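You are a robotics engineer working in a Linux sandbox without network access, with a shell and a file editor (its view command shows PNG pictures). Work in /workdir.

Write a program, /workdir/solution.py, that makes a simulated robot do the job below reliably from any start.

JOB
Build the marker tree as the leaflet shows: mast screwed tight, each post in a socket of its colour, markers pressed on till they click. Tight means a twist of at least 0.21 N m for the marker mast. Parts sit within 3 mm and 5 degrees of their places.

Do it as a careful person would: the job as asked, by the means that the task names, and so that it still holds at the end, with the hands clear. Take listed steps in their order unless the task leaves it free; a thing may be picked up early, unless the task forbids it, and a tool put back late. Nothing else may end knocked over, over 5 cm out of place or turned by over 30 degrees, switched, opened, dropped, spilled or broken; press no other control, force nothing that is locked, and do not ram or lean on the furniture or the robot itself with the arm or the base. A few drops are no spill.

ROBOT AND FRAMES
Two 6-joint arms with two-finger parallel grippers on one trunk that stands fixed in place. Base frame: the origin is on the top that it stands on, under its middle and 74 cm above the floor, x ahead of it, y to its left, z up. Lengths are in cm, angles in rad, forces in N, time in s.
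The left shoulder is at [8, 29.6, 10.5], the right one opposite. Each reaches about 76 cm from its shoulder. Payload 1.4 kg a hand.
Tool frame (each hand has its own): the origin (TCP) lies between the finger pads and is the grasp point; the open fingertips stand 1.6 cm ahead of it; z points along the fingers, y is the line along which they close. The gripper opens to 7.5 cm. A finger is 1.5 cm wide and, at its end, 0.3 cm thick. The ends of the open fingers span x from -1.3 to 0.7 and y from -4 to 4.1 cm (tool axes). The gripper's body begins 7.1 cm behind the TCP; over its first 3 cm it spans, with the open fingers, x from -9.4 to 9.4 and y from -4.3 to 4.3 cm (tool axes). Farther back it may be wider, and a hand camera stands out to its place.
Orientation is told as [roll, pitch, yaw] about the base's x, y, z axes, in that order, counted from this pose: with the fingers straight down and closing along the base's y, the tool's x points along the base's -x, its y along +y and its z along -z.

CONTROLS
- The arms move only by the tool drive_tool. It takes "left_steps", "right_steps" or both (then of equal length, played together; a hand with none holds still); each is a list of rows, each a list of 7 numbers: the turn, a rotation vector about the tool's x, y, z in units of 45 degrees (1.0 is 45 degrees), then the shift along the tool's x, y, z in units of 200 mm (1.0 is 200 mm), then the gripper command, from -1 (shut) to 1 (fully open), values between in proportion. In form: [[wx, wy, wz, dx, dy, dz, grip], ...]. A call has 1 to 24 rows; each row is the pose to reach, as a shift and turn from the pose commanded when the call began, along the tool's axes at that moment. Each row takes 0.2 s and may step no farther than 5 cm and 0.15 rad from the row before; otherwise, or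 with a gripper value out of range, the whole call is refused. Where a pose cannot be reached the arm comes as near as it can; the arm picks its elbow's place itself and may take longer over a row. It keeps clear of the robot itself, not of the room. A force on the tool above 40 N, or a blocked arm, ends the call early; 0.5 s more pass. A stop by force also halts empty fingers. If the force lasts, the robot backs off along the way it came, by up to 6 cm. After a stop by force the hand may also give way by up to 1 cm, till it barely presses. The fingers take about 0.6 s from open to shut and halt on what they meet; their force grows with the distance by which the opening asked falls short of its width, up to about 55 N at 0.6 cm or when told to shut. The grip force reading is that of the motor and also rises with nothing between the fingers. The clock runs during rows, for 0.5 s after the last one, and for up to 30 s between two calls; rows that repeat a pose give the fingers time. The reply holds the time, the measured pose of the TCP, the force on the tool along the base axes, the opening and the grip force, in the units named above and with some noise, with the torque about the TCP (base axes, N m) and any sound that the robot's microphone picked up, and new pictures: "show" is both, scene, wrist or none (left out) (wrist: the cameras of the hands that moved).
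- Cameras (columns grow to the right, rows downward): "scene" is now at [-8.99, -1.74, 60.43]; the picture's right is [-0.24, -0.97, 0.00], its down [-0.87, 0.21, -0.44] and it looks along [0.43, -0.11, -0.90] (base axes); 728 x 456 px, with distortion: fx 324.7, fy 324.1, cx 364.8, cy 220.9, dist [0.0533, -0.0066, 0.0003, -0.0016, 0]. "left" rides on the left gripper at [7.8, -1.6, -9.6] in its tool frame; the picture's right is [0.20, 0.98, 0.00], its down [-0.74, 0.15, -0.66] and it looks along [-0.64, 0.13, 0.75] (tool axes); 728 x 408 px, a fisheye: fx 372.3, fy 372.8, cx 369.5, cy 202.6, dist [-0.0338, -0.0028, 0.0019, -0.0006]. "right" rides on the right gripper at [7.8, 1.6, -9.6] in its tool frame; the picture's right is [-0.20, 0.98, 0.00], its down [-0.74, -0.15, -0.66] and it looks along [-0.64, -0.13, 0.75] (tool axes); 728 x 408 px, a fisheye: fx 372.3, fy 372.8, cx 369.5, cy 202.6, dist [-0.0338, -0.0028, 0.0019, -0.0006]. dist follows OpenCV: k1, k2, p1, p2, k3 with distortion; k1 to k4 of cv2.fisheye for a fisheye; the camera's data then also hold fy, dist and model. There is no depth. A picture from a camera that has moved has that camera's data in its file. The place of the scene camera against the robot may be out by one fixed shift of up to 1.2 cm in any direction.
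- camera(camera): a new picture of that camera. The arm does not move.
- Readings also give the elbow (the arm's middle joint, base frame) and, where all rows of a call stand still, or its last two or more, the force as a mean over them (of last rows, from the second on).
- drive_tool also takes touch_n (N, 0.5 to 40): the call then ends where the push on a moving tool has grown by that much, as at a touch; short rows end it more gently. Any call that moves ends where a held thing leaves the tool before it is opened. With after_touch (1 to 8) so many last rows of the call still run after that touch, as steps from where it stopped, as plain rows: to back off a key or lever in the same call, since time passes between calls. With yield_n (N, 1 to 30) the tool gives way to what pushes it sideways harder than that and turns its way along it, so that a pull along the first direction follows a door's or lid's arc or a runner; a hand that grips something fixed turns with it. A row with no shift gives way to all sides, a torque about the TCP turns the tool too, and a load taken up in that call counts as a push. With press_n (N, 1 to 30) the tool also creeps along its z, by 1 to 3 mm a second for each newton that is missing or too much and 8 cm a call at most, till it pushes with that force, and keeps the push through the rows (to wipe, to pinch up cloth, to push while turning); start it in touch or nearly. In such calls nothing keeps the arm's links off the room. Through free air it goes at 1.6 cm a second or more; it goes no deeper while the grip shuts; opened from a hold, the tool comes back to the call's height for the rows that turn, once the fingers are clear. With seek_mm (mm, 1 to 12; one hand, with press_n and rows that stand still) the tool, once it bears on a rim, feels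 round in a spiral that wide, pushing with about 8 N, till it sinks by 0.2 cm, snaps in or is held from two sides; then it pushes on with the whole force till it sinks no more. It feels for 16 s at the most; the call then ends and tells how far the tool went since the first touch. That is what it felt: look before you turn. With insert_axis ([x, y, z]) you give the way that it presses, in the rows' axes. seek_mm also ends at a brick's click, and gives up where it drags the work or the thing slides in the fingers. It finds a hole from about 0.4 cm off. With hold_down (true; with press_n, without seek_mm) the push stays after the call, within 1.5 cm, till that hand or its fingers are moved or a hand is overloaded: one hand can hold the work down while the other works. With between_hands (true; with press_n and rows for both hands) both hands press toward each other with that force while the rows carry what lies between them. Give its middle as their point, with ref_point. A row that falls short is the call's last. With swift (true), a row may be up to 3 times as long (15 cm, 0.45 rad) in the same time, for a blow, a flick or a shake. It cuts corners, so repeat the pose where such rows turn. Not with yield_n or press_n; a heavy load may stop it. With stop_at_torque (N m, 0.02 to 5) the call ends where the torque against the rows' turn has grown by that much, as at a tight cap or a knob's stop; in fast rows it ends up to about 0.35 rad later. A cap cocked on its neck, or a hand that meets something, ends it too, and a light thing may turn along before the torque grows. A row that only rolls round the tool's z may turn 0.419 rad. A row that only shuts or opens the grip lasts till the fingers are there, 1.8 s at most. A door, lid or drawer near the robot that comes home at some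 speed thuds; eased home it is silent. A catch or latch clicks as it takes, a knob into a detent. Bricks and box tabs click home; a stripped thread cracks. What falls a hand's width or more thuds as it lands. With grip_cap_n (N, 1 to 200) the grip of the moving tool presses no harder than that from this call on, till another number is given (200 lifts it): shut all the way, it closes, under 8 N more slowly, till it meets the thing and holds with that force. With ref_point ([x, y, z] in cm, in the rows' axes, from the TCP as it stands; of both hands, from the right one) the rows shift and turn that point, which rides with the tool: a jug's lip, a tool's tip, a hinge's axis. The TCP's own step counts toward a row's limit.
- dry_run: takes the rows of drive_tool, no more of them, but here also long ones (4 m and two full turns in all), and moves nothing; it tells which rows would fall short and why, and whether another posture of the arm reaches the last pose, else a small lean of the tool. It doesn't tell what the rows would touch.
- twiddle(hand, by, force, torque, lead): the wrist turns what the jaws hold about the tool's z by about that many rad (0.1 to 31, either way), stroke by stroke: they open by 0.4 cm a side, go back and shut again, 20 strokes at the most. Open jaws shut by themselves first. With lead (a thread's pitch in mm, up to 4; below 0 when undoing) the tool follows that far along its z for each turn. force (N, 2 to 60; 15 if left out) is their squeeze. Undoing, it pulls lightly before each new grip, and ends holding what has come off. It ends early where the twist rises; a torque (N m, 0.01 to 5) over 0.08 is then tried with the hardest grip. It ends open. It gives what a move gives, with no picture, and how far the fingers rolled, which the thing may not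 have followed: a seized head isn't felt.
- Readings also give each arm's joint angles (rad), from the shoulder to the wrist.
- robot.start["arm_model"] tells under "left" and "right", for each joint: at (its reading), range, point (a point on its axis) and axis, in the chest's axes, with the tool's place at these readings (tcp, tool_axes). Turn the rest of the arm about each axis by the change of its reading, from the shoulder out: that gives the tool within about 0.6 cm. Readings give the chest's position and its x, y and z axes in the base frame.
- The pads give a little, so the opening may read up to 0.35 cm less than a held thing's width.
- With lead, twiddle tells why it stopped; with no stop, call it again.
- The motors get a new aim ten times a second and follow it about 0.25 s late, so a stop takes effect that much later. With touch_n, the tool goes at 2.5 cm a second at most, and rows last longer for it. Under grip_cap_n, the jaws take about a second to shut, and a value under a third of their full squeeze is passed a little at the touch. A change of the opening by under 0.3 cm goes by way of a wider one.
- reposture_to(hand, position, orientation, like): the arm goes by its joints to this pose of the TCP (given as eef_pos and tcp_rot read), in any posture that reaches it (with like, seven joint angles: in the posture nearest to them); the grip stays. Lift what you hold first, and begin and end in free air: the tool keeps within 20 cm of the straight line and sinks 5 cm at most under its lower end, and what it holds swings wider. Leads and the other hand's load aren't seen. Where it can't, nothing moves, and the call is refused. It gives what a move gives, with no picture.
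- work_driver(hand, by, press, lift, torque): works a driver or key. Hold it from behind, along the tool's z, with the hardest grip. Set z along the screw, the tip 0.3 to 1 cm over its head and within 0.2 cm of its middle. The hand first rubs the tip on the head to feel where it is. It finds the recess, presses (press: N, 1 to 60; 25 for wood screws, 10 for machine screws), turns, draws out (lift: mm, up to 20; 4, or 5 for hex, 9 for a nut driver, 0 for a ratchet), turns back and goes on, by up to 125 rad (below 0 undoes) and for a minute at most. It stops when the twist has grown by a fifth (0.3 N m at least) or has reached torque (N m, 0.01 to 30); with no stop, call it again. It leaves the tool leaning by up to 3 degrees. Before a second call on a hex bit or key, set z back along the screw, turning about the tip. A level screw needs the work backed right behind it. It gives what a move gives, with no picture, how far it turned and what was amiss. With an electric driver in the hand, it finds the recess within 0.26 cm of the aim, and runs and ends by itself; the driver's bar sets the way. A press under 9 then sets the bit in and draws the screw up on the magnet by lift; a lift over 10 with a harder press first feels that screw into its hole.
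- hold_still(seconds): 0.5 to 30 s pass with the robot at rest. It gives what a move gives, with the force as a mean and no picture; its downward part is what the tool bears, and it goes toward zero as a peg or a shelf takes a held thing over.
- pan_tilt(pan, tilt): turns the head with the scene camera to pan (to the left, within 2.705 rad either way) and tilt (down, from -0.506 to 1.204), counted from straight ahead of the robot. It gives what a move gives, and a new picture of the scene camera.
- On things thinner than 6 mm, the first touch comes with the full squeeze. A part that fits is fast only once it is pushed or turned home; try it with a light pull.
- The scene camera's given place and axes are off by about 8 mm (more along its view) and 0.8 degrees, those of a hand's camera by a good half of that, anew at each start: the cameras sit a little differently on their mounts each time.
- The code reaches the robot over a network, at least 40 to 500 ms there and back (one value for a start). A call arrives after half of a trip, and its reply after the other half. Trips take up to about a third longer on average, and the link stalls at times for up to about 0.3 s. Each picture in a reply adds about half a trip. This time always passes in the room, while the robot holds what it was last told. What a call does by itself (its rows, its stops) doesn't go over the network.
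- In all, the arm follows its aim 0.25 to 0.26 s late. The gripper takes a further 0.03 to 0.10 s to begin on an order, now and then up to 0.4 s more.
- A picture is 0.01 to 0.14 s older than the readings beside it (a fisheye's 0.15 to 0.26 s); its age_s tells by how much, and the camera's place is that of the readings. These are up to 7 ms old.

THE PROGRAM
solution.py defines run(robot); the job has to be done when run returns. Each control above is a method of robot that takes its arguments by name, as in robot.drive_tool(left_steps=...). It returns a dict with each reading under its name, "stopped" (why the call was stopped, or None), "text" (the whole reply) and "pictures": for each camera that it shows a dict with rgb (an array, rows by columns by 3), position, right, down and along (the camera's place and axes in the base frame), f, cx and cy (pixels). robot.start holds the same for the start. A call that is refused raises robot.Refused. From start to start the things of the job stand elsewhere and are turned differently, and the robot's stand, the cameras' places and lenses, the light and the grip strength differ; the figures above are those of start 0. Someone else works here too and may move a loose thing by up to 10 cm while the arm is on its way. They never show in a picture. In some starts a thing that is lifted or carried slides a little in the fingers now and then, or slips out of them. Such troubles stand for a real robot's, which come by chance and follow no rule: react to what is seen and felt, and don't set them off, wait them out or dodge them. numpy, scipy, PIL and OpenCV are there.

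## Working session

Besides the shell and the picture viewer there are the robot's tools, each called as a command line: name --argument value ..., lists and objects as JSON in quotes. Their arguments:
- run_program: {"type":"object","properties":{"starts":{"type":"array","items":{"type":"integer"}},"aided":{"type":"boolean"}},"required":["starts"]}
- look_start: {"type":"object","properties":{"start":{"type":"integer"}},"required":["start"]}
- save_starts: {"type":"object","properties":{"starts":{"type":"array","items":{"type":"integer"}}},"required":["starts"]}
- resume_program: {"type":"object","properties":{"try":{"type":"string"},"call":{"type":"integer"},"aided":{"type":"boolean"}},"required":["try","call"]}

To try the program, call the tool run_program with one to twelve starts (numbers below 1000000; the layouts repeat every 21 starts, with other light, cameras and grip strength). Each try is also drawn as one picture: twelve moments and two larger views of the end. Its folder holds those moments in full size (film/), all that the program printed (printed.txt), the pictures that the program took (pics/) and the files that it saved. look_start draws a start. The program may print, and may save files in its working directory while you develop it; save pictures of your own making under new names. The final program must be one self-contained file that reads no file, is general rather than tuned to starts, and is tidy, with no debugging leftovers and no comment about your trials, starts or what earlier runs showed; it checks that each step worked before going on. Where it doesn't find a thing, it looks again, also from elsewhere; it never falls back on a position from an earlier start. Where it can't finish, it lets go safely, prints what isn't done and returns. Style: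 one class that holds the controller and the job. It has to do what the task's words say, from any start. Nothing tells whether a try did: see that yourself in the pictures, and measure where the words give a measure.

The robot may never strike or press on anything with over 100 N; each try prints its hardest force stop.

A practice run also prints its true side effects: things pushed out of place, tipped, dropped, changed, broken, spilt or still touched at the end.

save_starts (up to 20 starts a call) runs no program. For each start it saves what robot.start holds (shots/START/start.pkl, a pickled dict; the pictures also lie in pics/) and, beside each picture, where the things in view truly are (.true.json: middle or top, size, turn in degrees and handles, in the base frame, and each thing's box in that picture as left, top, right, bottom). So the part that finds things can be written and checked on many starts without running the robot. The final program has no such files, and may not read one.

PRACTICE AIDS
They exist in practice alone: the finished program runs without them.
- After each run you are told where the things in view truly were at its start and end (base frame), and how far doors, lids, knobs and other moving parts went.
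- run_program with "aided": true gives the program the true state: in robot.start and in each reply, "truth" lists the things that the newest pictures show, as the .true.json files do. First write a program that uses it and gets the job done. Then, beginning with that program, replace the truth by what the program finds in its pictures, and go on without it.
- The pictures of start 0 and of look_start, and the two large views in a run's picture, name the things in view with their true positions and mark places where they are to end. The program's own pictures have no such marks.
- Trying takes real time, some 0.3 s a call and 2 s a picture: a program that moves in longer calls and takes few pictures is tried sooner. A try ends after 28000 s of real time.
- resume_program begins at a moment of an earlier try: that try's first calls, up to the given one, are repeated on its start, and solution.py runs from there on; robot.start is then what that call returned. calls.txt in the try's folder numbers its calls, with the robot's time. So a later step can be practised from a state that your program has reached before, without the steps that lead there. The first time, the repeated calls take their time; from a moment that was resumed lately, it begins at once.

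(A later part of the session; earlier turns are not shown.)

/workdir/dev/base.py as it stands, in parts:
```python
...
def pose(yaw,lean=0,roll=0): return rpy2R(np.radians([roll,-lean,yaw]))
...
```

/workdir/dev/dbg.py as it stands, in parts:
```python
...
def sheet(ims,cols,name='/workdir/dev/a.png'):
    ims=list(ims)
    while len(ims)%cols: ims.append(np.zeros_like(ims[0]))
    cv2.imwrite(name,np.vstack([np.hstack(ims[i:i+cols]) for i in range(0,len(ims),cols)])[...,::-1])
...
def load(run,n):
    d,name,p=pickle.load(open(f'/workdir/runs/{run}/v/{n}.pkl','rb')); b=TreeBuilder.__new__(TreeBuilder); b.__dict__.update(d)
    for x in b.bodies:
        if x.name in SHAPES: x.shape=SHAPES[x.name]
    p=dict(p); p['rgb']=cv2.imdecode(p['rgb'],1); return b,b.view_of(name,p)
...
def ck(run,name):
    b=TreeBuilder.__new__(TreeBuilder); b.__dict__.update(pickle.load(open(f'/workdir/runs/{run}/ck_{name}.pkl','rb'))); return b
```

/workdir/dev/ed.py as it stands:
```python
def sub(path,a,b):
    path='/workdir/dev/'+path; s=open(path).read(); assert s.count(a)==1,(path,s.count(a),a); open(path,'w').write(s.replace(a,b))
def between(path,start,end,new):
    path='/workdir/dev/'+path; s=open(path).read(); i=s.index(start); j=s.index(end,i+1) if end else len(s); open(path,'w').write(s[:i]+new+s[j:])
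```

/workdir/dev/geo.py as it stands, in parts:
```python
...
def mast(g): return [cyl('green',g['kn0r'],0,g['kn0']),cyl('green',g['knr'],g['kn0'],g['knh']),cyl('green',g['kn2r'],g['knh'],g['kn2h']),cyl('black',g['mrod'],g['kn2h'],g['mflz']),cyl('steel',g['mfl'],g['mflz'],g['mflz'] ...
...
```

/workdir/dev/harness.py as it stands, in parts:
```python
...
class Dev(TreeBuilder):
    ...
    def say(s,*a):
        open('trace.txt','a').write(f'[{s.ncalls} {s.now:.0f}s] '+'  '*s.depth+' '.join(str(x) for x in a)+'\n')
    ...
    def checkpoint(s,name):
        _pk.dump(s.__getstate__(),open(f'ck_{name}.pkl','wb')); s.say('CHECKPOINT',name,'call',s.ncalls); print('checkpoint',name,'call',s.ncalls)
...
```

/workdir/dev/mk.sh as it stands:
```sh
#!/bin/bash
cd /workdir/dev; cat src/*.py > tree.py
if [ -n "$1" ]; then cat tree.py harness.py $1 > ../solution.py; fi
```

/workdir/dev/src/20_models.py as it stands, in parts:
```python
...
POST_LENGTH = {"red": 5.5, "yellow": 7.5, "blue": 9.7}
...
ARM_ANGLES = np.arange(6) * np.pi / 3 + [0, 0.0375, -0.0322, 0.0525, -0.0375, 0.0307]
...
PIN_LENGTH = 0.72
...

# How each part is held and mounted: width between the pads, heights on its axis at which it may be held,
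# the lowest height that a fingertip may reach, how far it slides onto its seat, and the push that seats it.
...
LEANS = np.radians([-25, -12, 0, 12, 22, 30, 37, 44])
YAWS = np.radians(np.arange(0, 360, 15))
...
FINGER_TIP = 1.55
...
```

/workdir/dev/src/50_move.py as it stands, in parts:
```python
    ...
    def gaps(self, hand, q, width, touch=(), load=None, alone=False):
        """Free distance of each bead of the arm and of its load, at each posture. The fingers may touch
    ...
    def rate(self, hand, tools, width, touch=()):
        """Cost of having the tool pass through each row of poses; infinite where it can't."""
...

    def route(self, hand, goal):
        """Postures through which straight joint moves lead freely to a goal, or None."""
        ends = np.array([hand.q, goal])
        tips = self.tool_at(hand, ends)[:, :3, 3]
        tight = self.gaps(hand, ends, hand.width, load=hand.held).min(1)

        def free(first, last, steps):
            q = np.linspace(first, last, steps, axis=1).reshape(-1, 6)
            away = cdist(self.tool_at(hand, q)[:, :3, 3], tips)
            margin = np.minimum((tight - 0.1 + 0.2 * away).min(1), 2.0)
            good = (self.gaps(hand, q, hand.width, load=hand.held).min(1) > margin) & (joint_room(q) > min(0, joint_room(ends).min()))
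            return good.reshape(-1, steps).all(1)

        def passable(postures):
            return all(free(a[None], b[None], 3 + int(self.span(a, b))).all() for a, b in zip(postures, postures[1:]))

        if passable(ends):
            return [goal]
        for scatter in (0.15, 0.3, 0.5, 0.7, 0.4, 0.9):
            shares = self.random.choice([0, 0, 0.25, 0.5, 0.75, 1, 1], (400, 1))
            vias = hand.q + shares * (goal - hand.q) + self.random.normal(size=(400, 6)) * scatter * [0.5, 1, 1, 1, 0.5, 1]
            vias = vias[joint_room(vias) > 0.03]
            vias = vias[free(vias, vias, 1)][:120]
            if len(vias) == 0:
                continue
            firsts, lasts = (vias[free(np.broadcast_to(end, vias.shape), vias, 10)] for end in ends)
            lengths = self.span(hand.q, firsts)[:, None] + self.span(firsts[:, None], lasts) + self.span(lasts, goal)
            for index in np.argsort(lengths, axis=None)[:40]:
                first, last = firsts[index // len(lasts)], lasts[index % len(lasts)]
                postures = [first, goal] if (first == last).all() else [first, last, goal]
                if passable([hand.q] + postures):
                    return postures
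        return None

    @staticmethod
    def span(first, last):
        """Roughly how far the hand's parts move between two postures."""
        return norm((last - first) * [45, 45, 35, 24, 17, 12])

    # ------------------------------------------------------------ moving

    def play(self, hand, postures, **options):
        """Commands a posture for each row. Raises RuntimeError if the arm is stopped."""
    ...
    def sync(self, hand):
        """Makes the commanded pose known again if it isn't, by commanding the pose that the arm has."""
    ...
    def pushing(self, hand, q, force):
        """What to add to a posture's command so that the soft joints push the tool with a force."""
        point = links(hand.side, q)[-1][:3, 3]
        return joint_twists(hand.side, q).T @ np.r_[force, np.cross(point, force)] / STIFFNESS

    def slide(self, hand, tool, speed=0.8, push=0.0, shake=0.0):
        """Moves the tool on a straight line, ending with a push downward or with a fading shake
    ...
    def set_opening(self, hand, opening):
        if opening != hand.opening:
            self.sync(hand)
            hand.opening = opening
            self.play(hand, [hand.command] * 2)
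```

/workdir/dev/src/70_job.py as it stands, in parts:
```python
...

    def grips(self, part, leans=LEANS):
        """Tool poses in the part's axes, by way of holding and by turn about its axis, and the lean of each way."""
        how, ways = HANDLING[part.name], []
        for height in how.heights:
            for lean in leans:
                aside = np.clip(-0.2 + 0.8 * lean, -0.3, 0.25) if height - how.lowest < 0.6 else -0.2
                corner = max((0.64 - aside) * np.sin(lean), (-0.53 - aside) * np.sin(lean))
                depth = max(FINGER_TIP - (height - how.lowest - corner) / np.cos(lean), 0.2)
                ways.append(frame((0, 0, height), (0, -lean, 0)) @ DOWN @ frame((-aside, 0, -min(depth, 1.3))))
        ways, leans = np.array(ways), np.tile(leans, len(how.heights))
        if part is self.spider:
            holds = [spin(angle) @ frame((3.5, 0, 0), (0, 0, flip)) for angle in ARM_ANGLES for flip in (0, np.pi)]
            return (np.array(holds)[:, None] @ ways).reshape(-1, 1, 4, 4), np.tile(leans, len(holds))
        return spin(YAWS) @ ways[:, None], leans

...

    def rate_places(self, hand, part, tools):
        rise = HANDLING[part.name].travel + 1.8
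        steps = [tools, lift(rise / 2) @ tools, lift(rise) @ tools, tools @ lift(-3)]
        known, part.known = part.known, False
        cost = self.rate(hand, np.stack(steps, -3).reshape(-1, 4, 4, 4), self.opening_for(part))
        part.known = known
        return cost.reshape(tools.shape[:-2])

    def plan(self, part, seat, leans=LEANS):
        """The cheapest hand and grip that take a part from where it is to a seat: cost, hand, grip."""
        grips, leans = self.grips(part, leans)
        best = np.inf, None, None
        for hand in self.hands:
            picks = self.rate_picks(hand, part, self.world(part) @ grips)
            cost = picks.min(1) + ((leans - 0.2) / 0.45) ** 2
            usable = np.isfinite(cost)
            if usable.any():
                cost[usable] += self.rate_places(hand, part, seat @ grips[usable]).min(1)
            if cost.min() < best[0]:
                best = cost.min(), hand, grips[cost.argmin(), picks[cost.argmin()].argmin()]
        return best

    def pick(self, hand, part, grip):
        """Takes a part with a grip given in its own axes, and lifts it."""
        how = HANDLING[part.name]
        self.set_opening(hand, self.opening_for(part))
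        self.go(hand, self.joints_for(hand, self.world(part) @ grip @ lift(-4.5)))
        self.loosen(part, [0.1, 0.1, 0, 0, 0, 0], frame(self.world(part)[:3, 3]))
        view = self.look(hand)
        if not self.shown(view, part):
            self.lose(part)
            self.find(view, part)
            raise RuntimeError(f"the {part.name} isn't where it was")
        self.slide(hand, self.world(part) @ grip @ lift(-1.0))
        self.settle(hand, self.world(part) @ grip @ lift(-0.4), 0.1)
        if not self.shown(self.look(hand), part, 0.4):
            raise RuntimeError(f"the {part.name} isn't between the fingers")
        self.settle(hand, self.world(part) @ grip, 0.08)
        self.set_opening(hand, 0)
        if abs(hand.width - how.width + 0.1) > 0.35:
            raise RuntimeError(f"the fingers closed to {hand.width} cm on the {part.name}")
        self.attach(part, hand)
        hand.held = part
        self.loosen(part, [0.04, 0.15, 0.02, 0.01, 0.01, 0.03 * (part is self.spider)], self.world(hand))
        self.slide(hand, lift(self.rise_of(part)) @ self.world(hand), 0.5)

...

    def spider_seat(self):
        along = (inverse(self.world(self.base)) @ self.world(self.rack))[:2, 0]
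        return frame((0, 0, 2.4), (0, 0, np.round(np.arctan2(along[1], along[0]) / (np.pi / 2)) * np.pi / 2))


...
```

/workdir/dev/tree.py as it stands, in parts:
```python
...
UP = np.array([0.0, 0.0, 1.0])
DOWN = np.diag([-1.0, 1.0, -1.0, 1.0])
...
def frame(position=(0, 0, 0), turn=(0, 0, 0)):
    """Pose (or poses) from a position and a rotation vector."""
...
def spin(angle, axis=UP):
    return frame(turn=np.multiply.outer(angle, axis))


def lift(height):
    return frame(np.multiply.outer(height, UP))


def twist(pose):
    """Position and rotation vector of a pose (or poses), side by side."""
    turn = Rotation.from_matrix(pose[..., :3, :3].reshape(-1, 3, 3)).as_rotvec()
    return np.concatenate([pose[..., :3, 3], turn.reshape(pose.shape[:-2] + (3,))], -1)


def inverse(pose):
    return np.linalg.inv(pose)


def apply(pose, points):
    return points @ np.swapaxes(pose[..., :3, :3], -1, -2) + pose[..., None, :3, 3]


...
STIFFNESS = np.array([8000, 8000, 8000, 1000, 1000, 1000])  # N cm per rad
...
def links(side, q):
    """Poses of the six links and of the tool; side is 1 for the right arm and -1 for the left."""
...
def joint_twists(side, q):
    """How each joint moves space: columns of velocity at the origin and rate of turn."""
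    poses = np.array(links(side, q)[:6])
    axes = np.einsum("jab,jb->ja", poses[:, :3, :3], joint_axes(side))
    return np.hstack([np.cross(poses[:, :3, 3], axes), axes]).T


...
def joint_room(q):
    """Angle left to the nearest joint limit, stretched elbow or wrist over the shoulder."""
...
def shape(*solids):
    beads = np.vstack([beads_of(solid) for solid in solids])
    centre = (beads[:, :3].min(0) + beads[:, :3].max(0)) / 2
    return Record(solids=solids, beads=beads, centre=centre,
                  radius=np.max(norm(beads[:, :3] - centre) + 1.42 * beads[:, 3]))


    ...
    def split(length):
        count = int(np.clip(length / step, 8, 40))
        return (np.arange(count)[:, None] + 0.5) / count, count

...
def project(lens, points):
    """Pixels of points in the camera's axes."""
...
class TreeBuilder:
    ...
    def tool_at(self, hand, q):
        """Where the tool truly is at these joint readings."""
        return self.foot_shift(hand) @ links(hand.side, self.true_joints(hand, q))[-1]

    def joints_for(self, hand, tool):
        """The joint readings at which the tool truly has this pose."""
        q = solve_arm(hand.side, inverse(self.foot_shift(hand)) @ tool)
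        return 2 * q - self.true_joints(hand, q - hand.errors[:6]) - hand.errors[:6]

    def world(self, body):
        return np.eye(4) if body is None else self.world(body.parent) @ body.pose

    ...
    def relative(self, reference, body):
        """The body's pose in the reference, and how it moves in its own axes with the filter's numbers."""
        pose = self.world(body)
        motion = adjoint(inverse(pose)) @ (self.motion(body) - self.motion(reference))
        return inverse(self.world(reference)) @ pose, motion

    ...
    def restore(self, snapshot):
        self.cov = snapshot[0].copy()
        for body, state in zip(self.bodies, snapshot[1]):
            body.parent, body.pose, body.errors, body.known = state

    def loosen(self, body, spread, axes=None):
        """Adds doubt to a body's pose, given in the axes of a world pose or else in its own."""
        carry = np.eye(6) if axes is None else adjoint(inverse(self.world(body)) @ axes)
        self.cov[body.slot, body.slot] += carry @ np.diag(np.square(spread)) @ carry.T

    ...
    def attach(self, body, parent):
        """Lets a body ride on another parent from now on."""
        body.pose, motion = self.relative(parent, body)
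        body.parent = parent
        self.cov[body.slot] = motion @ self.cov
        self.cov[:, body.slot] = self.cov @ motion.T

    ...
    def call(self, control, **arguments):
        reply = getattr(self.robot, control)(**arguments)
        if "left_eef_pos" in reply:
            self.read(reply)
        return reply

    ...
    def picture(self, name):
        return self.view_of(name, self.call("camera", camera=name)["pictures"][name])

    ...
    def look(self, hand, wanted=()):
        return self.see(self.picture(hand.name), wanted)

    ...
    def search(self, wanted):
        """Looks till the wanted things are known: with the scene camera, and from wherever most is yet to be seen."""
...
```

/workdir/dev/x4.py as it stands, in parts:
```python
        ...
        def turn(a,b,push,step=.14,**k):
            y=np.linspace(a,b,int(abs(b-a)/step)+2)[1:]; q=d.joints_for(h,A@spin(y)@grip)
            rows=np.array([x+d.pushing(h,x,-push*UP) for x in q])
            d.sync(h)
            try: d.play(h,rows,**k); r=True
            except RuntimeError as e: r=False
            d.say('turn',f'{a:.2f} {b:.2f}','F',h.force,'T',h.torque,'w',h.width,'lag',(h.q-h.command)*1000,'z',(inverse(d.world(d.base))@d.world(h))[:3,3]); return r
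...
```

```bash
cd /workdir/runs; grep -v " pic " 013_start1/trace.txt | cut -c1-260
```

```text
[131 383s] range -0.7415926535898016 -4.9247779607693944
[132 386s] turn -1.59 -0.74 F [0.9 1.9 2.1] T [ 0.03 -0.02 -0.05] w 0.68 lag [  2.58   3.61 -18.     5.68   9.68   6.93] z [ 0.2   0.06 11.42]
[134 398s] turn -0.74 -4.92 F [4.6 3.5 4.7] T [-0.14 -0.05  0.09] w 0.68 lag [  1.39  -6.82  -9.96  -5.72 -18.04  -8.86] z [-0.09  0.28 11.32]
[136 399s] mast [ 0.    0.01  4.87 -0.   -0.   -0.  ] [([26.8, -7.5, 10.3], -170.0)]
[138 408s] turn -4.92 -0.74 F [3.4 5.3 2. ] T [-0.03  0.01 -0.05] w 2.15 lag [ 2.23  5.41  0.01 -0.08 -1.97  3.27] z [ 0.15 -0.04 11.12]
[141 421s] turn -0.74 -4.92 F [-0.3 -1.2 -0.1] T [ 0.14 -0.45  0.06] w 0.69 lag [  0.33  -2.23 -11.32  -0.72  -7.16 -12.42] z [-0.08  0.11 11.04]
[143 422s] mast [ 0.    0.02  4.85 -0.01 -0.   -0.  ] [([26.8, -7.5, 10.2], -48.0)]
[145 431s] turn -4.92 -0.74 F [2.4 3.3 2.8] T [ 0.01  0.02 -0.03] w 2.17 lag [ 0.84  2.02 -2.85  3.58 -0.6   2.12] z [ 0.18 -0.07 11.26]
[148 444s] turn -0.74 -4.92 F [2.1 1.9 3.5] T [-0.25 -0.17  0.06] w 0.7 lag [ -2.43  -6.78  -9.32  -4.35 -10.93 -11.36] z [-0.02  0.12 11.12]
[150 446s] mast [ 0.    0.02  4.8  -0.01 -0.   -0.  ] [([26.8, -7.5, 10.1], 75.0)]
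[152 455s] turn -4.92 -0.74 F [3.5 5.5 2.7] T [-0.14 -0.01 -0.06] w 2.18 lag [ 3.66  3.03  0.89 -2.31 -2.83  6.46] z [ 0.13  0.02 11.1 ]
[155 468s] turn -0.74 -4.92 F [4.1 3.6 3.7] T [0.04 0.02 0.07] w 0.69 lag [  1.68  -3.36 -10.69  -2.26  -2.37 -10.15] z [-0.05  0.11 10.98]
[157 470s] mast [ 0.    0.03  4.72 -0.01 -0.   -0.  ] [([26.8, -7.5, 10.0], -164.0)]
[159 479s] turn -4.92 -0.74 F [-0.5 -1.8 -1.2] T [-0.07 -0.03  0.02] w 2.14 lag [ 7.03  5.01 -3.76  1.96 -1.16 10.6 ] z [ 0.06  0.09 11.07]
[162 493s] turn -0.74 -4.92 F [2.2 0.9 2.5] T [ 0.31 -0.3   0.08] w 0.69 lag [ 2.64 -5.06 -9.44 -1.41 -6.85 -7.53] z [-0.08  0.09 10.93]
[164 495s] mast [ 0.    0.04  4.68 -0.01 -0.01 -0.  ] [([26.8, -7.5, 9.9], -40.0)]
[166 504s] turn -4.92 -0.74 F [-1.9 -2.5 -1.7] T [ 0.08  0.02 -0.07] w 2.17 lag [4.92 2.78 1.16 1.93 2.85 5.03] z [ 0.09 -0.09 10.97]
[169 518s] turn -0.74 -4.92 F [-0.6  0.   2.1] T [-0.06 -0.35  0.07] w 0.65 lag [ 1.16 -3.17 -9.53 -1.2  -5.8  -8.5 ] z [-0.07  0.08 10.83]
[171 519s] mast [ 0.    0.04  4.57 -0.01 -0.01 -0.  ] [([26.8, -7.5, 9.9], 80.0)]
[173 528s] turn -4.92 -0.74 F [ 0.  -0.3 -0.1] T [-0.01  0.03 -0.02] w 2.15 lag [ 6.42  6.57 -3.81  2.3  -1.78  9.18] z [ 0.05  0.09 10.88]
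[175 534s] TEXT drive_tool stopped in row 7 (right hand): the torque grew by the amount asked; the commanded pose is now the measured one ['stopped in row 7 (right hand): the torque grew by the amount asked; the commanded pose is now the measured one']
[175 534s] turn -0.74 -4.92 F [-0.7  0.5  0.8] T [-0.06 -0.07  0.  ] w 0.64 lag [0. 0. 0. 0. 0. 0.] z [ 0.06 -0.05 10.89]
[176 534s] mast [ 0.    0.02  4.45 -0.   -0.   -0.  ] [([26.8, -7.5, 9.8], 47.0)]
[176 534s] CHECKPOINT snug call 176
[178 537s] turn -1.54 -1.57 F [-1.1 -1.5  0.3] T [ 0.   -0.08  0.13] w 0.64 lag [ 3.78 -4.75  2.27 -3.53 -0.75 -9.37] z [-0.03 -0.01 10.87]
[179 539s] turn -1.57 -1.60 F [-5.1 -5.5 -1. ] T [ 0.3 -0.2  0.3] w 0.65 lag [  4.6   -1.43  -1.32   2.22   0.75 -20.99] z [-0.02 -0.   10.88]
[180 541s] turn -1.60 -1.63 F [-1.2 -0.9 -0.8] T [-0.04  0.01  0.15] w 0.65 lag [  2.98  -4.94   1.55  -1.59  -4.76 -29.49] z [ 0.02  0.02 10.89]
[181 542s] turn -1.63 -1.66 F [-2.  -2.   0.9] T [ 0.09 -0.13  0.15] w 0.65 lag [  3.6   -2.88  -0.54   0.35  -3.18 -26.37] z [ 0.01  0.02 10.88]
[182 544s] turn -1.66 -1.69 F [0.6 0.2 1.4] T [ 0.07 -0.01  0.17] w 0.66 lag [  4.97  -3.73  -0.01   0.15  -2.17 -26.63] z [-0.03  0.04 10.9 ]
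[183 546s] turn -1.69 -1.72 F [-0.5 -0.4 -0.6] T [ 0.01 -0.03  0.15] w 0.66 lag [  3.73  -2.51  -1.49  -0.56  -4.54 -20.67] z [-0.    0.05 10.89]
[184 548s] turn -1.72 -1.75 F [-0.3  1.5  1.4] T [-0.05  0.1   0.16] w 0.66 lag [  4.77  -5.79   3.    -4.18  -2.32 -25.3 ] z [-0.03  0.05 10.88]
[185 549s] turn -1.75 -1.78 F [-0.9 -1.6  0.3] T [-0.08  0.11  0.1 ] w 0.65 lag [  4.43  -5.58   2.28  -3.44  -3.29 -21.48] z [-0.04  0.04 10.89]
[186 551s] turn -1.78 -1.81 F [-0.8 -0.5  0.9] T [-0.18  0.12  0.16] w 0.65 lag [  4.33  -8.41   5.73  -5.98  -3.55 -28.39] z [-0.02  0.02 10.89]
[187 553s] turn -1.81 -1.84 F [-0.7 -0.3  0.8] T [-0.06  0.09  0.07] w 0.67 lag [  2.86  -5.22   1.8   -3.67  -4.75 -18.82] z [-0.    0.01 10.89]
[188 554s] turn -1.84 -1.87 F [-1.2 -0.3 -0.3] T [-0.02  0.01  0.15] w 0.67 lag [  3.45  -2.66  -0.93  -0.46  -1.87 -16.09] z [-0.03  0.01 10.89]
[189 556s] turn -1.87 -1.90 F [-1.1 -0.3 -1.9] T [-0.16  0.04  0.13] w 0.67 lag [  3.97  -2.9   -1.05   1.48  -3.82 -20.53] z [-0.05 -0.01 10.9 ]
[190 556s] mast [ 0.    0.03  4.48  0.   -0.   -0.  ] [([26.8, -7.5, 9.8], 44.0)]
```

```bash
cd /workdir/dev; python - <<'EOF'
from ed import *
between('src/20_models.py','# How each part is held','LEANS =','''# How each part is held and mounted: its width between the pads, the opening with which the fingers come,
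# the height on its axis at which it is held, the lowest height that a fingertip may reach, how far it
# slides onto its seat, and the push that seats it.
HANDLING = {
    "spider": Record(width=1.16, opening=2.7, height=0.5, lowest=0.15, travel=2.75, push=6),
    "collar": Record(width=2.99, opening=4.5, height=0.55, lowest=0.17, travel=1.6, push=4),
    "mast": Record(width=0.71, opening=3.2, height=6.2, lowest=2.7, travel=0.25, push=3),
    "hub": Record(width=2.75, opening=4.5, height=1.1, lowest=0.25),
    **{colour + " post": Record(width=1.23, opening=2.8, height=3.15, lowest=1.85, travel=1.43, push=14)
       for colour in POST_LENGTH},
    "small marker": Record(width=1.91, opening=3.4, height=1.075, lowest=0.25, travel=PIN_LENGTH, push=18),
    "large marker": Record(width=2.79, opening=4.3, height=1.556, lowest=0.25, travel=PIN_LENGTH, push=18),
}
SPIDER_LEVEL, COLLAR_LEVEL, THREAD_START, MAST_LEVEL, SOCKET_DEPTH = 2.42, 3.55, 4.95, 4.42, 0.37
TIGHTENING = 0.45  # N m as read: the least that counts as tight, and room for the joints' friction
''')
between('src/70_job.py','    def grips(self','    def rate_places','''    def grips(self, part, how, leans=LEANS):
        """Tool poses in the part's axes, by way of holding and by turn about its axis, and the lean of each way."""
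        ways = []
        for lean in leans:
            aside = np.clip(-0.2 + 0.8 * lean, -0.3, 0.25) if how.height - how.lowest < 0.6 else -0.2
            corner = max((0.64 - aside) * np.sin(lean), (-0.53 - aside) * np.sin(lean))
            depth = max(FINGER_TIP - (how.height - how.lowest - corner) / np.cos(lean), 0.2)
            ways.append(frame((0, 0, how.height), (0, -lean, 0)) @ DOWN @ frame((-aside, 0, -min(depth, 1.3))))
        ways = np.array(ways)
        if part is self.spider:
            holds = [spin(angle) @ frame((3.5, 0, 0), (0, 0, flip)) for angle in ARM_ANGLES for flip in (0, np.pi)]
            return (np.array(holds)[:, None] @ ways).reshape(-1, 1, 4, 4), np.tile(leans, len(holds))
        return spin(YAWS) @ ways[:, None], leans

    def opening_for(self, part):
        return HANDLING[part.name].opening

    def rise_of(self, part):
        """How far a part is lifted straight up when it is picked."""
        return 3.0

    def rate_picks(self, hand, part, tools):
        steps = [tools, tools @ lift(-2.2), tools @ lift(-4.5), lift(self.rise_of(part)) @ tools]
        return self.rate(hand, np.stack(steps, -3).reshape(-1, 4, 4, 4), self.opening_for(part), [part]).reshape(tools.shape[:-2])

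''')
sub('src/70_job.py','grips, leans = self.grips(part, leans)','grips, leans = self.grips(part, HANDLING[part.name], leans)')
sub('src/70_job.py','''    def pick(self, hand, part, grip):
        """Takes a part with a grip given in its own axes, and lifts it."""
        how = HANDLING[part.name]
        self.set_opening(hand, self.opening_for(part))
''','''    def grasp(self, hand, part, how, grip):
        """Closes the fingers on a part with a grip given in its own axes."""
        self.set_opening(hand, how.opening)
''')
sub('src/70_job.py','''        self.attach(part, hand)
''','''
    def pick(self, hand, part, grip):
        self.grasp(hand, part, HANDLING[part.name], grip)
        self.attach(part, hand)
''')
sub('src/70_job.py','''        self.loosen(part, [0.1, 0.1, 0, 0, 0, 0], frame(self.world(part)[:3, 3]))
''','''        self.loosen(part, [0.1, 0.1, 0, 0, 0, 0] if part.parent is None else np.zeros(6), frame(self.world(part)[:3, 3]))
''')
sub('src/70_job.py','''    def spider_seat(self''','''    def turn(self, hand, grip, first, last, push=0.0, step=0.14, **options):
        """Turns the tool about the mast, from one yaw of a grip to another."""
        self.sync(hand)
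        yaws = np.linspace(first, last, int(abs(last - first) / step) + 2)[1:]
        q = self.joints_for(hand, self.world(self.base) @ lift(self.mast.pose[2, 3]) @ spin(yaws) @ grip)
        self.play(hand, [row + self.pushing(hand, row, -push * UP) for row in q], **options)

    def tighten(self):
        how = HANDLING["hub"]
        grips = self.grips(self.mast, how, np.radians([-18, -24, -30]))[0]
        tools = self.world(self.mast) @ grips
        steps = np.stack([tools @ lift(-4.5), tools @ lift(-2.2), *(np.roll(tools, n, 1) for n in range(4))], 2)
        costs = np.array([self.rate(hand, steps.reshape(-1, 6, 4, 4), how.opening, [self.mast]) for hand in self.hands])
        hand, way = np.unravel_index(costs.argmin(), costs.shape)
        hand, grip = self.hands[hand], grips.reshape(-1, 4, 4)[way]
        self.grasp(hand, self.mast, how, grip)
        return hand, inverse(lift(self.mast.pose[2, 3])) @ self.mast.pose @ grip

    def spider_seat(self''')
sub('src/70_job.py','frame((0, 0, 2.4), (0, 0, np.round','frame((0, 0, SPIDER_LEVEL), (0, 0, np.round')
between('src/50_move.py','    def route(self','    @staticmethod','''    def route(self, hand, goal):
        """Postures through which straight joint moves lead freely to a goal, or None. The way has to
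        get clearer as it leaves its ends."""
        ends = np.array([hand.q, goal])
        tools = self.tool_at(hand, ends)
        tight = self.gaps(hand, ends, hand.width, load=hand.held).min(1)
        exits = [tools @ lift(-away) for away in (3, 6, 10)] + [lift(away) @ tools for away in (3, 6, 10)]
        exits = self.joints_for(hand, np.vstack(exits + [tools @ frame((away, 0, -2)) for away in (-6, 6)]))

        def free(first, last, steps):
            q = np.linspace(first, last, steps, axis=1).reshape(-1, 6)
            away = cdist(self.tool_at(hand, q)[:, :3, 3], tools[:, :3, 3])
            margin = np.minimum((tight - 0.1 + widening * away).min(1), 2.0)
            good = self.gaps(hand, q, hand.width, load=hand.held).min(1) > margin
            return (good & (joint_room(q) > min(0, joint_room(ends).min()))).reshape(-1, steps).all(1)

        def passable(postures):
            return all(free(a[None], b[None], 3 + int(self.span(a, b))).all() for a, b in zip(postures, postures[1:]))

        for scatter, widening in ((0.15, 0.2), (0.3, 0.2), (0.5, 0.15), (0.2, 0.08), (0.7, 0.08), (0.4, 0.04), (0.9, 0.04)):
            if passable(ends):
                return [goal]
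            shares = self.random.choice([0, 0, 0.25, 0.5, 0.75, 1, 1], (400, 1))
            vias = hand.q + shares * (goal - hand.q) + self.random.normal(size=(400, 6)) * scatter * [0.5, 1, 1, 1, 0.5, 1]
            vias = np.vstack([exits, vias])
            vias = vias[joint_room(vias) > 0.03]
            vias = vias[free(vias, vias, 1)][:120]
            if len(vias) == 0:
                continue
            firsts, lasts = (vias[free(np.broadcast_to(end, vias.shape), vias, 10)] for end in ends)
            lengths = self.span(hand.q, firsts)[:, None] + self.span(firsts[:, None], lasts) + self.span(lasts, goal)
            order = np.argsort(lengths, axis=None)[:240]
            firsts, lasts = firsts[order // max(len(lasts), 1)], lasts[order % max(len(lasts), 1)]
            between = free(firsts, lasts, 6) if len(order) else []
            for first, last in list(zip(firsts[between], lasts[between]))[:25]:
                postures = [first, goal] if (first == last).all() else [first, last, goal]
                if passable([hand.q] + postures):
                    return postures
        return None

''')
EOF
cat > x5.py <<'EOF'
def tr(d,name):
    return [(t['centre'],t.get('yaw')) for t in (d.last or []) if name in t['name']]
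def run(robot):
    d=restore(robot,'/workdir/runs/013_start1/ck_snug.pkl'); h=d.hands[1]; m=d.mast
    try:
        d.set_opening(h,3.2); d.slide(h,d.world(h)@lift(-3))
        h,grip=d.tighten(); d.look(h); d.say(tr(d,'mast')); d.checkpoint('hub')
        y=0
        for k in range(24):
            d.turn(h,grip,y,y-.025,0,.0126); y-=.025
            r=(d.world(h)[:3,3]-d.world(m)[:3,3])/100
            d.say(f'{y:.3f}','F',h.force,'T',h.torque,'Tz',round(h.torque[2]+np.cross(r,h.force)[2],2),'w',h.width,'lag',(h.q-h.command)*1000,'yaw',np.degrees(twist(d.world(h)@inverse(d.world(d.base)@grip))[5]).round(1))
            if k%4==3: d.picture(h.name); d.say(tr(d,'mast'))
        d.set_opening(h,4.5); d.slide(h,d.world(h)@lift(-3)); d.look(h); d.say(tr(d,'mast')); d.checkpoint('tight')
    except Exception: d.say(_tb.format_exc()); print(_tb.format_exc())
EOF
./mk.sh x5.py
```

```text
(no output)
```

resume_program --try "013_start1" --call 176 --aided true

```text
start 1: the program ran to its end; ended at 600 s after 45 calls; force stops 0; side effects: none; picture: runs/014_start1/film.png
truly, at the start (base frame, cm): marker spider middle [32.4, 13.1, 1.0], turned 9.0 degrees; clamp collar middle [17.9, 8.2, 0.5], turned -151.0 degrees; red post middle [29.0, -20.7, 3.5], turned -90.0 degrees; blue post middle [29.0, -40.3, 5.6], turned -90.0 degrees; yellow post middle [29.0, -30.5, 4.5], turned -90.0 degrees; red post middle [29.0, -35.4, 3.5], turned -90.0 degrees; blue post middle [29.0, -25.6, 5.6], turned -90.0 degrees; yellow post middle [29.0, -45.2, 4.5], turned -90.0 degrees; marker mast middle [36.5, -10.3, 5.4], turned 9.0 degrees; small marker middle [20.3, -16.5, 1.0], turned 153.0 degrees; small marker middle [36.3, -30.9, 1.0], turned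 -54.0 degrees; small marker middle [33.6, -26.5, 1.0], turned -51.0 degrees; small marker middle [39.5, -37.3, 1.0], turned 15.0 degrees; small marker middle [24.3, -14.1, 1.0], turned 96.0 degrees; small marker middle [16.9, -32.5, 1.0], turned -55.0 degrees; large marker middle [48.9, 22.8, 1.5], turned 44.0 degrees
truly, at the end (base frame, cm): marker spider middle [26.8, -8.4, 3.3], turned -90.0 degrees; clamp collar middle [26.7, -7.5, 4.0], turned -83.0 degrees; red post middle [29.0, -20.7, 3.5], turned -90.0 degrees; yellow post middle [29.0, -30.5, 4.5], turned -90.0 degrees; blue post middle [29.0, -25.6, 5.6], turned -90.0 degrees; yellow post middle [29.0, -45.2, 4.5], turned -90.0 degrees; marker mast middle [26.8, -7.5, 9.8], turned 26.0 degrees; small marker middle [20.3, -16.5, 1.0], turned 153.0 degrees; small marker middle [36.3, -30.9, 1.0], turned -54.0 degrees; small marker middle [33.6, -26.5, 1.0], turned -51.0 degrees; small marker middle [24.3, -14.1, 1.0], turned 96.0 degrees; small marker middle [16.9, -32.5, 1.0], turned -55.0 degrees; large marker middle [48.9, 22.8, 1.5], turned 44.0 degrees; wheel roller middle [17.5, 80.6, 1.8], turned -90.0 degrees; leaflet middle [58.8, -19.8, 13.3], turned -96.0 degrees; wheel roller middle [9.1, 80.6, 1.8], turned -90.0 degrees
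checkpoint hub call 188
checkpoint tight call 221
```

```bash
cd /workdir/runs; cat 014_start1/trace.txt | cut -c1-200
```

```text
[179 539s] slide  miss [ 0.05  0.08 -0.08] F [ 0.1 -1.2 -0.5] w 3.17  lag [-0.4  0.3  2.9 -6.6 -0.6 -0.3]
[180 540s] travel righ [ 1.21  0.01  2.02  1.1   1.94 -1.64]
[182 548s] pic 42 right fing:95 base:97 rack:99 spid:93 mast:78 coll:99 rp19:99 lm18:68 sm25:90 sm26:99 sm30:93
[183 551s] slide  miss [-0.19  0.16  0.03] F [1.1 4.4 0.8] w 4.47  lag [ 6.4  4.1 -5.9  6.7 -0.4  6.7]
[184 554s] slide {'shake': 0.008} miss [-0.   -0.01 -0.07] F [ 0.1  0.7 -0.6] w 4.47  lag [ 0.8  0.7  2.5 -2.7 -0.2 -1.9]
[185 554s] pic 43 right fing:90 base:79 rack:97 spid:91 mast:67 coll:48 rp19:84 bp20:87 sm25:90 sm26:88
[186 559s] slide {'shake': 0.008} miss [ 0.01  0.   -0.04] F [-0.1 -0.9 -0.9] w 4.47  lag [ 0.4  2.7 -0.8  0.3  1.1  0.6]
[188 560s] pic 44 right fing:80 base:79 rack:97 spid:89 mast:71 coll:62 rp19:85 bp20:91 sm25:90 sm26:95
[188 560s] [([26.8, -7.5, 9.8], 47.0)]
[188 560s] CHECKPOINT hub call 188
[189 563s] -0.025 F [-0.6 -2.6 -0.2] T [ 0.02 -0.19  0.09] Tz 0.09 w 2.7 lag [ -0.08  -5.14   7.88  -6.96  -0.85 -13.17] yaw -0.8
[190 564s] -0.050 F [-1.4 -3.7 -0.3] T [ 0.15 -0.21  0.11] Tz 0.11 w 2.7 lag [ 0.11 -1.49  2.29 -1.19 -1.39 -7.49] yaw -2.6
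[191 565s] -0.075 F [ 2.   3.2 -0.7] T [-0.02 -0.05  0.08] Tz 0.07 w 2.7 lag [ -0.56  -4.18   4.49  -1.71  -2.04 -12.01] yaw -3.7
[192 567s] -0.100 F [-0.6 -2.5  0.3] T [ 0.08 -0.13  0.16] Tz 0.16 w 2.7 lag [ -2.47  -7.06   7.84  -5.37  -3.06 -17.31] yaw -4.9
[193 567s] [([26.8, -7.5, 9.8], 42.0)]
[194 568s] -0.125 F [-0.9 -5.8 -0.6] T [ 0.21 -0.18  0.22] Tz 0.23 w 2.7 lag [ -1.82  -5.68   6.49  -3.01  -3.59 -14.76] yaw -6.5
[195 570s] -0.150 F [-0.7 -4.1 -0.6] T [ 0.21 -0.16  0.18] Tz 0.19 w 2.7 lag [ -3.24  -4.43   5.69  -2.16  -3.14 -12.62] yaw -8.0
[196 571s] -0.175 F [-0.4 -8.6 -1.4] T [0.57 0.   0.45] Tz 0.46 w 2.7 lag [  1.27  -7.7   10.06  -6.32  -3.98 -22.68] yaw -8.9
[197 572s] -0.200 F [-1.5 -7.8 -0.2] T [ 0.48 -0.05  0.35] Tz 0.36 w 2.7 lag [ -1.05  -4.99   7.19  -2.44  -2.4  -16.58] yaw -10.6
[198 572s] [([26.8, -7.5, 9.8], 36.0)]
[199 574s] -0.225 F [ 0.7 -0.8  0.2] T [-0.08  0.12  0.15] Tz 0.15 w 2.7 lag [ -0.77 -12.22  15.76 -11.76  -0.79 -27.78] yaw -11.4
[200 575s] -0.250 F [-0.8 -4.1  1. ] T [0.02 0.16 0.23] Tz 0.24 w 2.7 lag [  1.68 -13.03  17.92 -11.95   0.64 -29.29] yaw -12.7
[201 577s] -0.275 F [-0.3 -2.8  0.7] T [0.08 0.06 0.23] Tz 0.23 w 2.7 lag [ -0.5  -10.54  15.7  -10.1    1.75 -25.77] yaw -14.3
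[202 578s] -0.300 F [-0.3 -3.3 -1.3] T [-0.1  -0.01  0.21] Tz 0.21 w 2.7 lag [  1.29 -11.47  15.95  -8.12   2.18 -32.07] yaw -15.4
[203 578s] [([26.8, -7.5, 9.8], 32.0)]
[204 580s] -0.325 F [ 0.1 -3.5  0.1] T [0.05 0.02 0.28] Tz 0.28 w 2.7 lag [  2.25  -7.    11.27  -4.06   3.62 -23.99] yaw -17.2
[205 581s] -0.350 F [-2.1 -8.4 -3.1] T [ 0.57 -0.34  0.61] Tz 0.62 w 2.7 lag [ -0.07  -1.93   6.03   3.37   2.39 -23.47] yaw -18.8
[206 583s] -0.375 F [-1.9 -9.4 -2.1] T [ 0.74 -0.05  0.69] Tz 0.7 w 2.7 lag [  3.98  -3.3    9.27   0.81   7.87 -27.96] yaw -19.9
[207 584s] -0.400 F [ 0.4 -1.7 -0.4] T [ 0.06 -0.04  0.14] Tz 0.14 w 2.7 lag [ -0.3   -4.18   8.43   1.57   1.04 -30.27] yaw -21.2
[208 584s] [([26.8, -7.5, 9.8], 28.0)]
[209 586s] -0.425 F [ 0.1 -3.  -1.5] T [0.02 0.09 0.36] Tz 0.36 w 2.7 lag [  3.53  -6.81  12.8   -2.26   5.86 -34.91] yaw -22.3
[210 587s] -0.450 F [-0.2 -4.7 -0.7] T [0.06 0.07 0.35] Tz 0.36 w 2.65 lag [  5.31  -5.73  11.78  -0.3    7.02 -33.26] yaw -23.7
[211 588s] -0.475 F [-0.5 -3.9 -1.2] T [0.05 0.01 0.37] Tz 0.38 w 2.65 lag [  4.48  -8.77  13.71  -2.14   4.29 -38.85] yaw -24.9
[212 590s] -0.500 F [-1.2 -3.8 -0.3] T [-0.04  0.03  0.33] Tz 0.34 w 2.64 lag [  5.12  -6.36  11.35  -0.14   4.6  -36.47] yaw -26.4
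[213 590s] [([26.8, -7.5, 9.8], 26.0)]
[214 592s] -0.525 F [-1.  -2.7 -0.8] T [-0.07  0.02  0.27] Tz 0.28 w 2.66 lag [  5.72  -6.81  11.21  -0.53   3.65 -33.42] yaw -28.0
[215 593s] -0.550 F [-1.4 -2.6 -0.6] T [-0.11 -0.01  0.3 ] Tz 0.31 w 2.64 lag [  7.25  -9.28  14.95  -4.4    5.71 -34.59] yaw -29.2
[216 594s] -0.575 F [-2.3 -3.1 -0.2] T [ 0.05 -0.05  0.3 ] Tz 0.31 w 2.63 lag [  5.72  -2.66   5.81   3.99   1.82 -26.62] yaw -31.2
[217 596s] -0.600 F [-1.1 -2.8 -0.2] T [-0.13  0.07  0.33] Tz 0.34 w 2.63 lag [  8.93  -8.56  14.12  -3.38   5.39 -35.34] yaw -32.0
[218 596s] [([26.8, -7.5, 9.8], 26.0)]
[220 600s] slide  miss [ 0.16 -0.05 -0.05] F [ 0.  -1.8 -0.9] w 4.54  lag [-0.7  5.7 -3.5  0.9  3.9  5.2]
[221 600s] pic 51 right fing:87 base:94 rack:85 spid:92 mast:54 coll:74 lm18:94 sm25:86 sm26:99
[221 600s] [([26.8, -7.5, 9.8], 26.0)]
[221 600s] CHECKPOINT tight call 221
```

```bash
cd /workdir/dev; ./mk.sh; cat > v2.py <<'EOF'
from dbg import *
ims=[]
for n in (42,43,45,50):
    b,v=load('014_start1',n); c=project(v.lens,apply(b.relative(v.camera,b.mast)[0],np.array([0,0,1.1])))[0].astype(int)
    im=v.even[c[1]-70:c[1]+70,c[0]-120:c[0]+120]; ims.append(cv2.resize(im.clip(0,255).astype(np.uint8),None,fx=3,fy=3,interpolation=cv2.INTER_CUBIC))
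    print(twist(b.relative(b.hands[1],b.mast)[0]))
sheet(ims,2)
EOF
rm -f a.png; OMP_NUM_THREADS=1 python v2.py
```

```text
[-0.478  0.009  6.238 -2.992  0.403 -0.623]
[-0.621 -0.015  2.11  -2.994  0.391 -0.637]
[-0.627 -0.036  1.753 -2.959  0.518 -0.624]
[-0.587 -0.121  1.805 -2.666  1.153 -0.567]
```

View /workdir/dev/a.png

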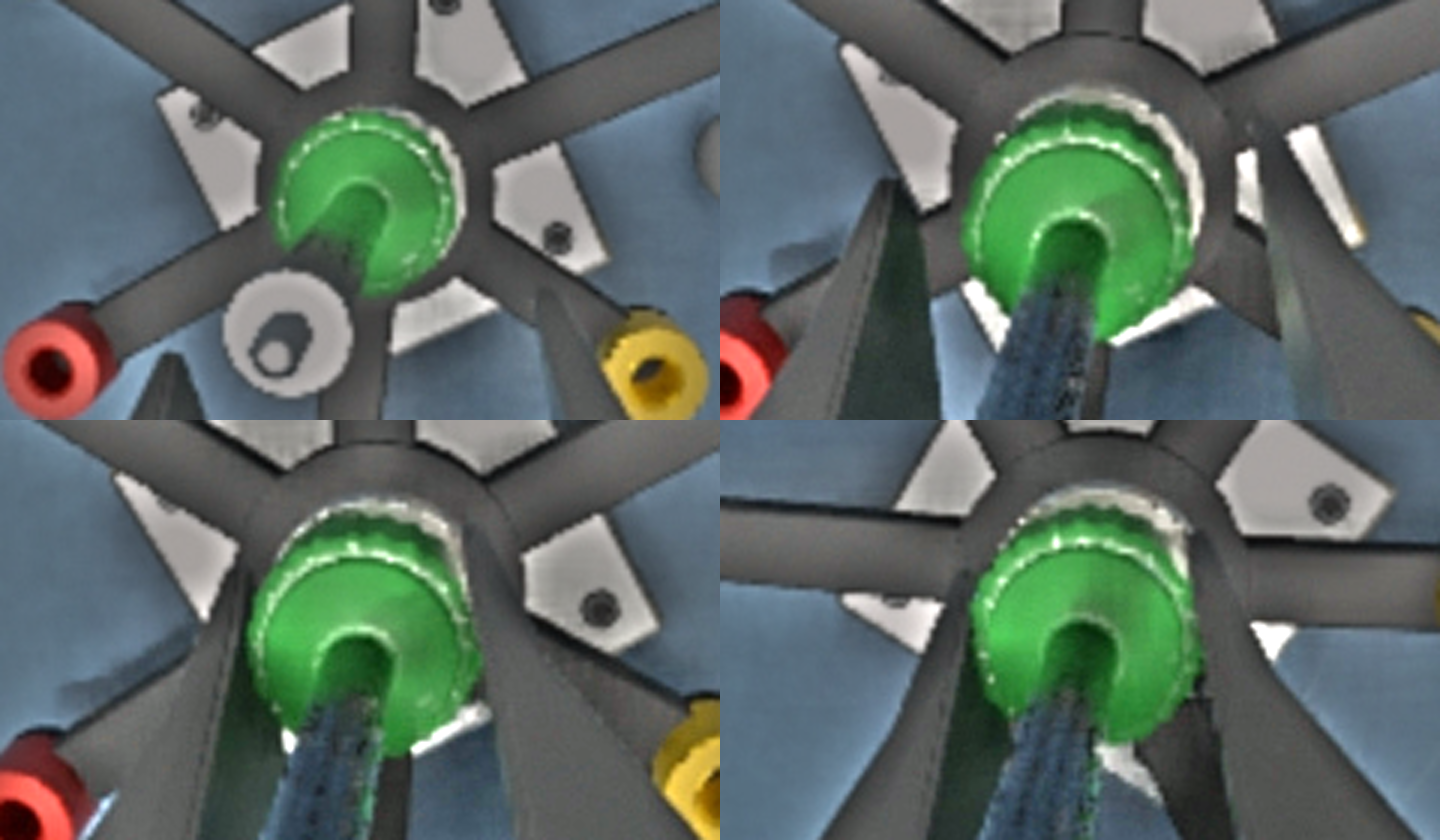

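```bash
cd /workdir/dev; cat > t9.py <<'EOF'
from dbg import *
import re
b=ck('014_start1','hub'); h=b.hands[1]; T0=b.world(h); C=b.world(b.mast)
for l in open('../runs/014_start1/trace.txt'):
    m=re.search(r'\] (-0\.\d+) F .*Tz (\S+) .*lag \[(.*)\]',l)
    if m:
        y=float(m[1]); lag=np.array(m[3].split(),float)/1000
        q=b.joints_for(h,C@spin(np.array([y,y-.01]))@inverse(C)@T0); dq=(q[1]-q[0])/.01
        w=-lag*STIFFNESS/100*dq; print(y,m[2],w.round(2),w.sum().round(2),dq.round(2) if y<-.59 else '')
EOF
OMP_NUM_THREADS=1 python t9.py; grep -n "grasp" ../runs/014_start1/printed.txt | head -3
```

```text
-0.025 0.09 [0.   0.21 0.36 0.04 0.   0.15] 0.76 
-0.05 0.11 [-0.    0.06  0.11  0.01  0.    0.08] 0.26 
-0.075 0.07 [0.   0.17 0.21 0.01 0.   0.13] 0.53 
-0.1 0.16 [0.   0.29 0.37 0.03 0.   0.19] 0.88 
-0.125 0.23 [0.   0.23 0.31 0.02 0.   0.16] 0.72 
-0.15 0.19 [-0.    0.18  0.27  0.01 -0.    0.14] 0.6 
-0.175 0.46 [ 0.    0.31  0.48  0.03 -0.    0.24] 1.07 
-0.2 0.36 [-0.    0.2   0.34  0.01 -0.    0.18] 0.73 
-0.225 0.15 [-0.    0.49  0.76  0.06 -0.    0.29] 1.6 
-0.25 0.24 [0.01 0.52 0.86 0.06 0.   0.31] 1.76 
-0.275 0.23 [-0.    0.42  0.76  0.05  0.    0.27] 1.5 
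-0.3 0.21 [0.01 0.45 0.77 0.04 0.   0.33] 1.6 
-0.325 0.28 [0.01 0.27 0.55 0.02 0.   0.24] 1.1 
-0.35 0.62 [-0.    0.08  0.29 -0.02  0.    0.24] 0.59 
-0.375 0.7 [ 0.02  0.13  0.45 -0.    0.01  0.28] 0.88 
-0.4 0.14 [-0.    0.16  0.41 -0.01  0.    0.3 ] 0.86 
-0.425 0.36 [0.03 0.26 0.62 0.01 0.01 0.34] 1.27 
-0.45 0.36 [0.04 0.22 0.57 0.   0.01 0.32] 1.16 
-0.475 0.38 [0.04 0.33 0.67 0.01 0.01 0.37] 1.42 
-0.5 0.34 [0.05 0.24 0.55 0.   0.01 0.35] 1.19 
-0.525 0.28 [0.05 0.25 0.54 0.   0.01 0.31] 1.17 
-0.55 0.31 [0.07 0.34 0.73 0.02 0.01 0.32] 1.49 
-0.575 0.31 [ 0.06  0.1   0.28 -0.02  0.    0.24] 0.66 
-0.6 0.34 [0.1  0.31 0.68 0.02 0.01 0.32] 1.43 [-0.13  0.45 -0.6   0.5  -0.16  0.91]
```

```bash
cd /workdir/dev; cat > x6.py <<'EOF'
def tr(d,name):
    return [(t['centre'],t.get('yaw')) for t in (d.last or []) if name in t['name']]
def wrench(d,h):
    w=np.linalg.solve(joint_twists(h.side,h.q).T,STIFFNESS*(h.command-h.q)); p=links(h.side,h.q)[-1][:3,3]
    return w[:3],(w[3:]-np.cross(p,w[:3]))/100
def run(robot):
    d=restore(robot,'/workdir/runs/014_start1/ck_hub.pkl'); h=d.hands[1]; m=d.mast
    grip=inverse(d.world(d.base)@lift(m.pose[2,3]))@d.world(h)
    def rep(tag):
        F,T=wrench(d,h); o=d.call('hold_still',seconds=1.0)
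        return f'{tag} Tz {T[2]:.2f} read {h.torque[2]:.2f} F {F} lag6 {(h.q-h.command)[5]*1000:.0f}'
    def shake():
        waves=np.array([1,1,-1,-1]*5)*np.linspace(1,0,20)
        d.play(h,h.command+np.outer(waves,[.005,.012,-.014,.008,.008,.0]))
    try:
        y=0
        for k in range(14):
            d.turn(h,grip,y,y-.05,0,.0126); y-=.05; a=rep('move'); shake(); b=rep('shaken'); o=d.call('camera',camera='right')
            d.say(f'{y:.2f}',a,'|',b,'w',h.width,tr(d,'mast')[0][1])
        d.say(d.call('hold_still',seconds=1.0)['right_grasp_force'])
        for k in range(7):
            d.turn(h,grip,y,y+.03,0,.0126); y+=.03; a=rep('move'); shake(); b=rep('shaken'); o=d.call('camera',camera='right')
            d.say(f'{y:.2f}',a,'|',b,'w',h.width,tr(d,'mast')[0][1])
        d.set_opening(h,4.5); d.turn(h,grip,y,0,0,.1); y=0
        for k in range(6):
            d.turn(h,grip,y,y-.1,0,.0126); y-=.1; a=rep('move'); shake(); b=rep('shaken')
            d.say(f'open {y:.2f}',a,'|',b)
    except Exception: d.say(_tb.format_exc()); print(_tb.format_exc())
EOF
./mk.sh x6.py
```

```text
(no output)
```

resume_program --try "014_start1" --call 188 --aided true

```text
start 1: the program ran to its end; ended at 862 s after 132 calls; force stops 0; side effects: none; picture: runs/015_start1/film.png
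truly, at the start (base frame, cm): marker spider middle [32.4, 13.1, 1.0], turned 9.0 degrees; clamp collar middle [17.9, 8.2, 0.5], turned -151.0 degrees; red post middle [29.0, -20.7, 3.5], turned -90.0 degrees; blue post middle [29.0, -40.3, 5.6], turned -90.0 degrees; yellow post middle [29.0, -30.5, 4.5], turned -90.0 degrees; red post middle [29.0, -35.4, 3.5], turned -90.0 degrees; blue post middle [29.0, -25.6, 5.6], turned -90.0 degrees; yellow post middle [29.0, -45.2, 4.5], turned -90.0 degrees; marker mast middle [36.5, -10.3, 5.4], turned 9.0 degrees; small marker middle [20.3, -16.5, 1.0], turned 153.0 degrees; small marker middle [36.3, -30.9, 1.0], turned -54.0 degrees; small marker middle [33.6, -26.5, 1.0], turned -51.0 degrees; small marker middle [39.5, -37.3, 1.0], turned 15.0 degrees; small marker middle [24.3, -14.1, 1.0], turned 96.0 degrees; small marker middle [16.9, -32.5, 1.0], turned -55.0 degrees; large marker middle [48.9, 22.8, 1.5], turned 44.0 degrees
truly, at the end (base frame, cm): marker spider middle [26.8, -8.4, 3.3], turned -90.0 degrees; clamp collar middle [26.7, -7.5, 4.0], turned -83.0 degrees; red post middle [29.0, -20.7, 3.5], turned -90.0 degrees; yellow post middle [29.0, -30.5, 4.5], turned -90.0 degrees; blue post middle [29.0, -25.6, 5.6], turned -90.0 degrees; yellow post middle [29.0, -45.2, 4.5], turned -90.0 degrees; marker mast middle [26.8, -7.5, 9.8], turned 29.0 degrees; small marker middle [20.3, -16.5, 1.0], turned 153.0 degrees; small marker middle [33.6, -26.5, 1.0], turned -51.0 degrees; small marker middle [24.3, -14.1, 1.0], turned 96.0 degrees; small marker middle [16.9, -32.5, 1.0], turned -55.0 degrees; large marker middle [48.9, 22.8, 1.5], turned 44.0 degrees; leaflet middle [58.8, -19.8, 13.3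], turned -96.0 degrees; wheel roller middle [17.5, 80.6, 1.8], turned -90.0 degrees; wheel roller middle [9.1, 80.6, 1.8], turned -90.0 degrees; wheel roller middle [17.5, 85.8, 1.8], turned -90.0 degrees
```

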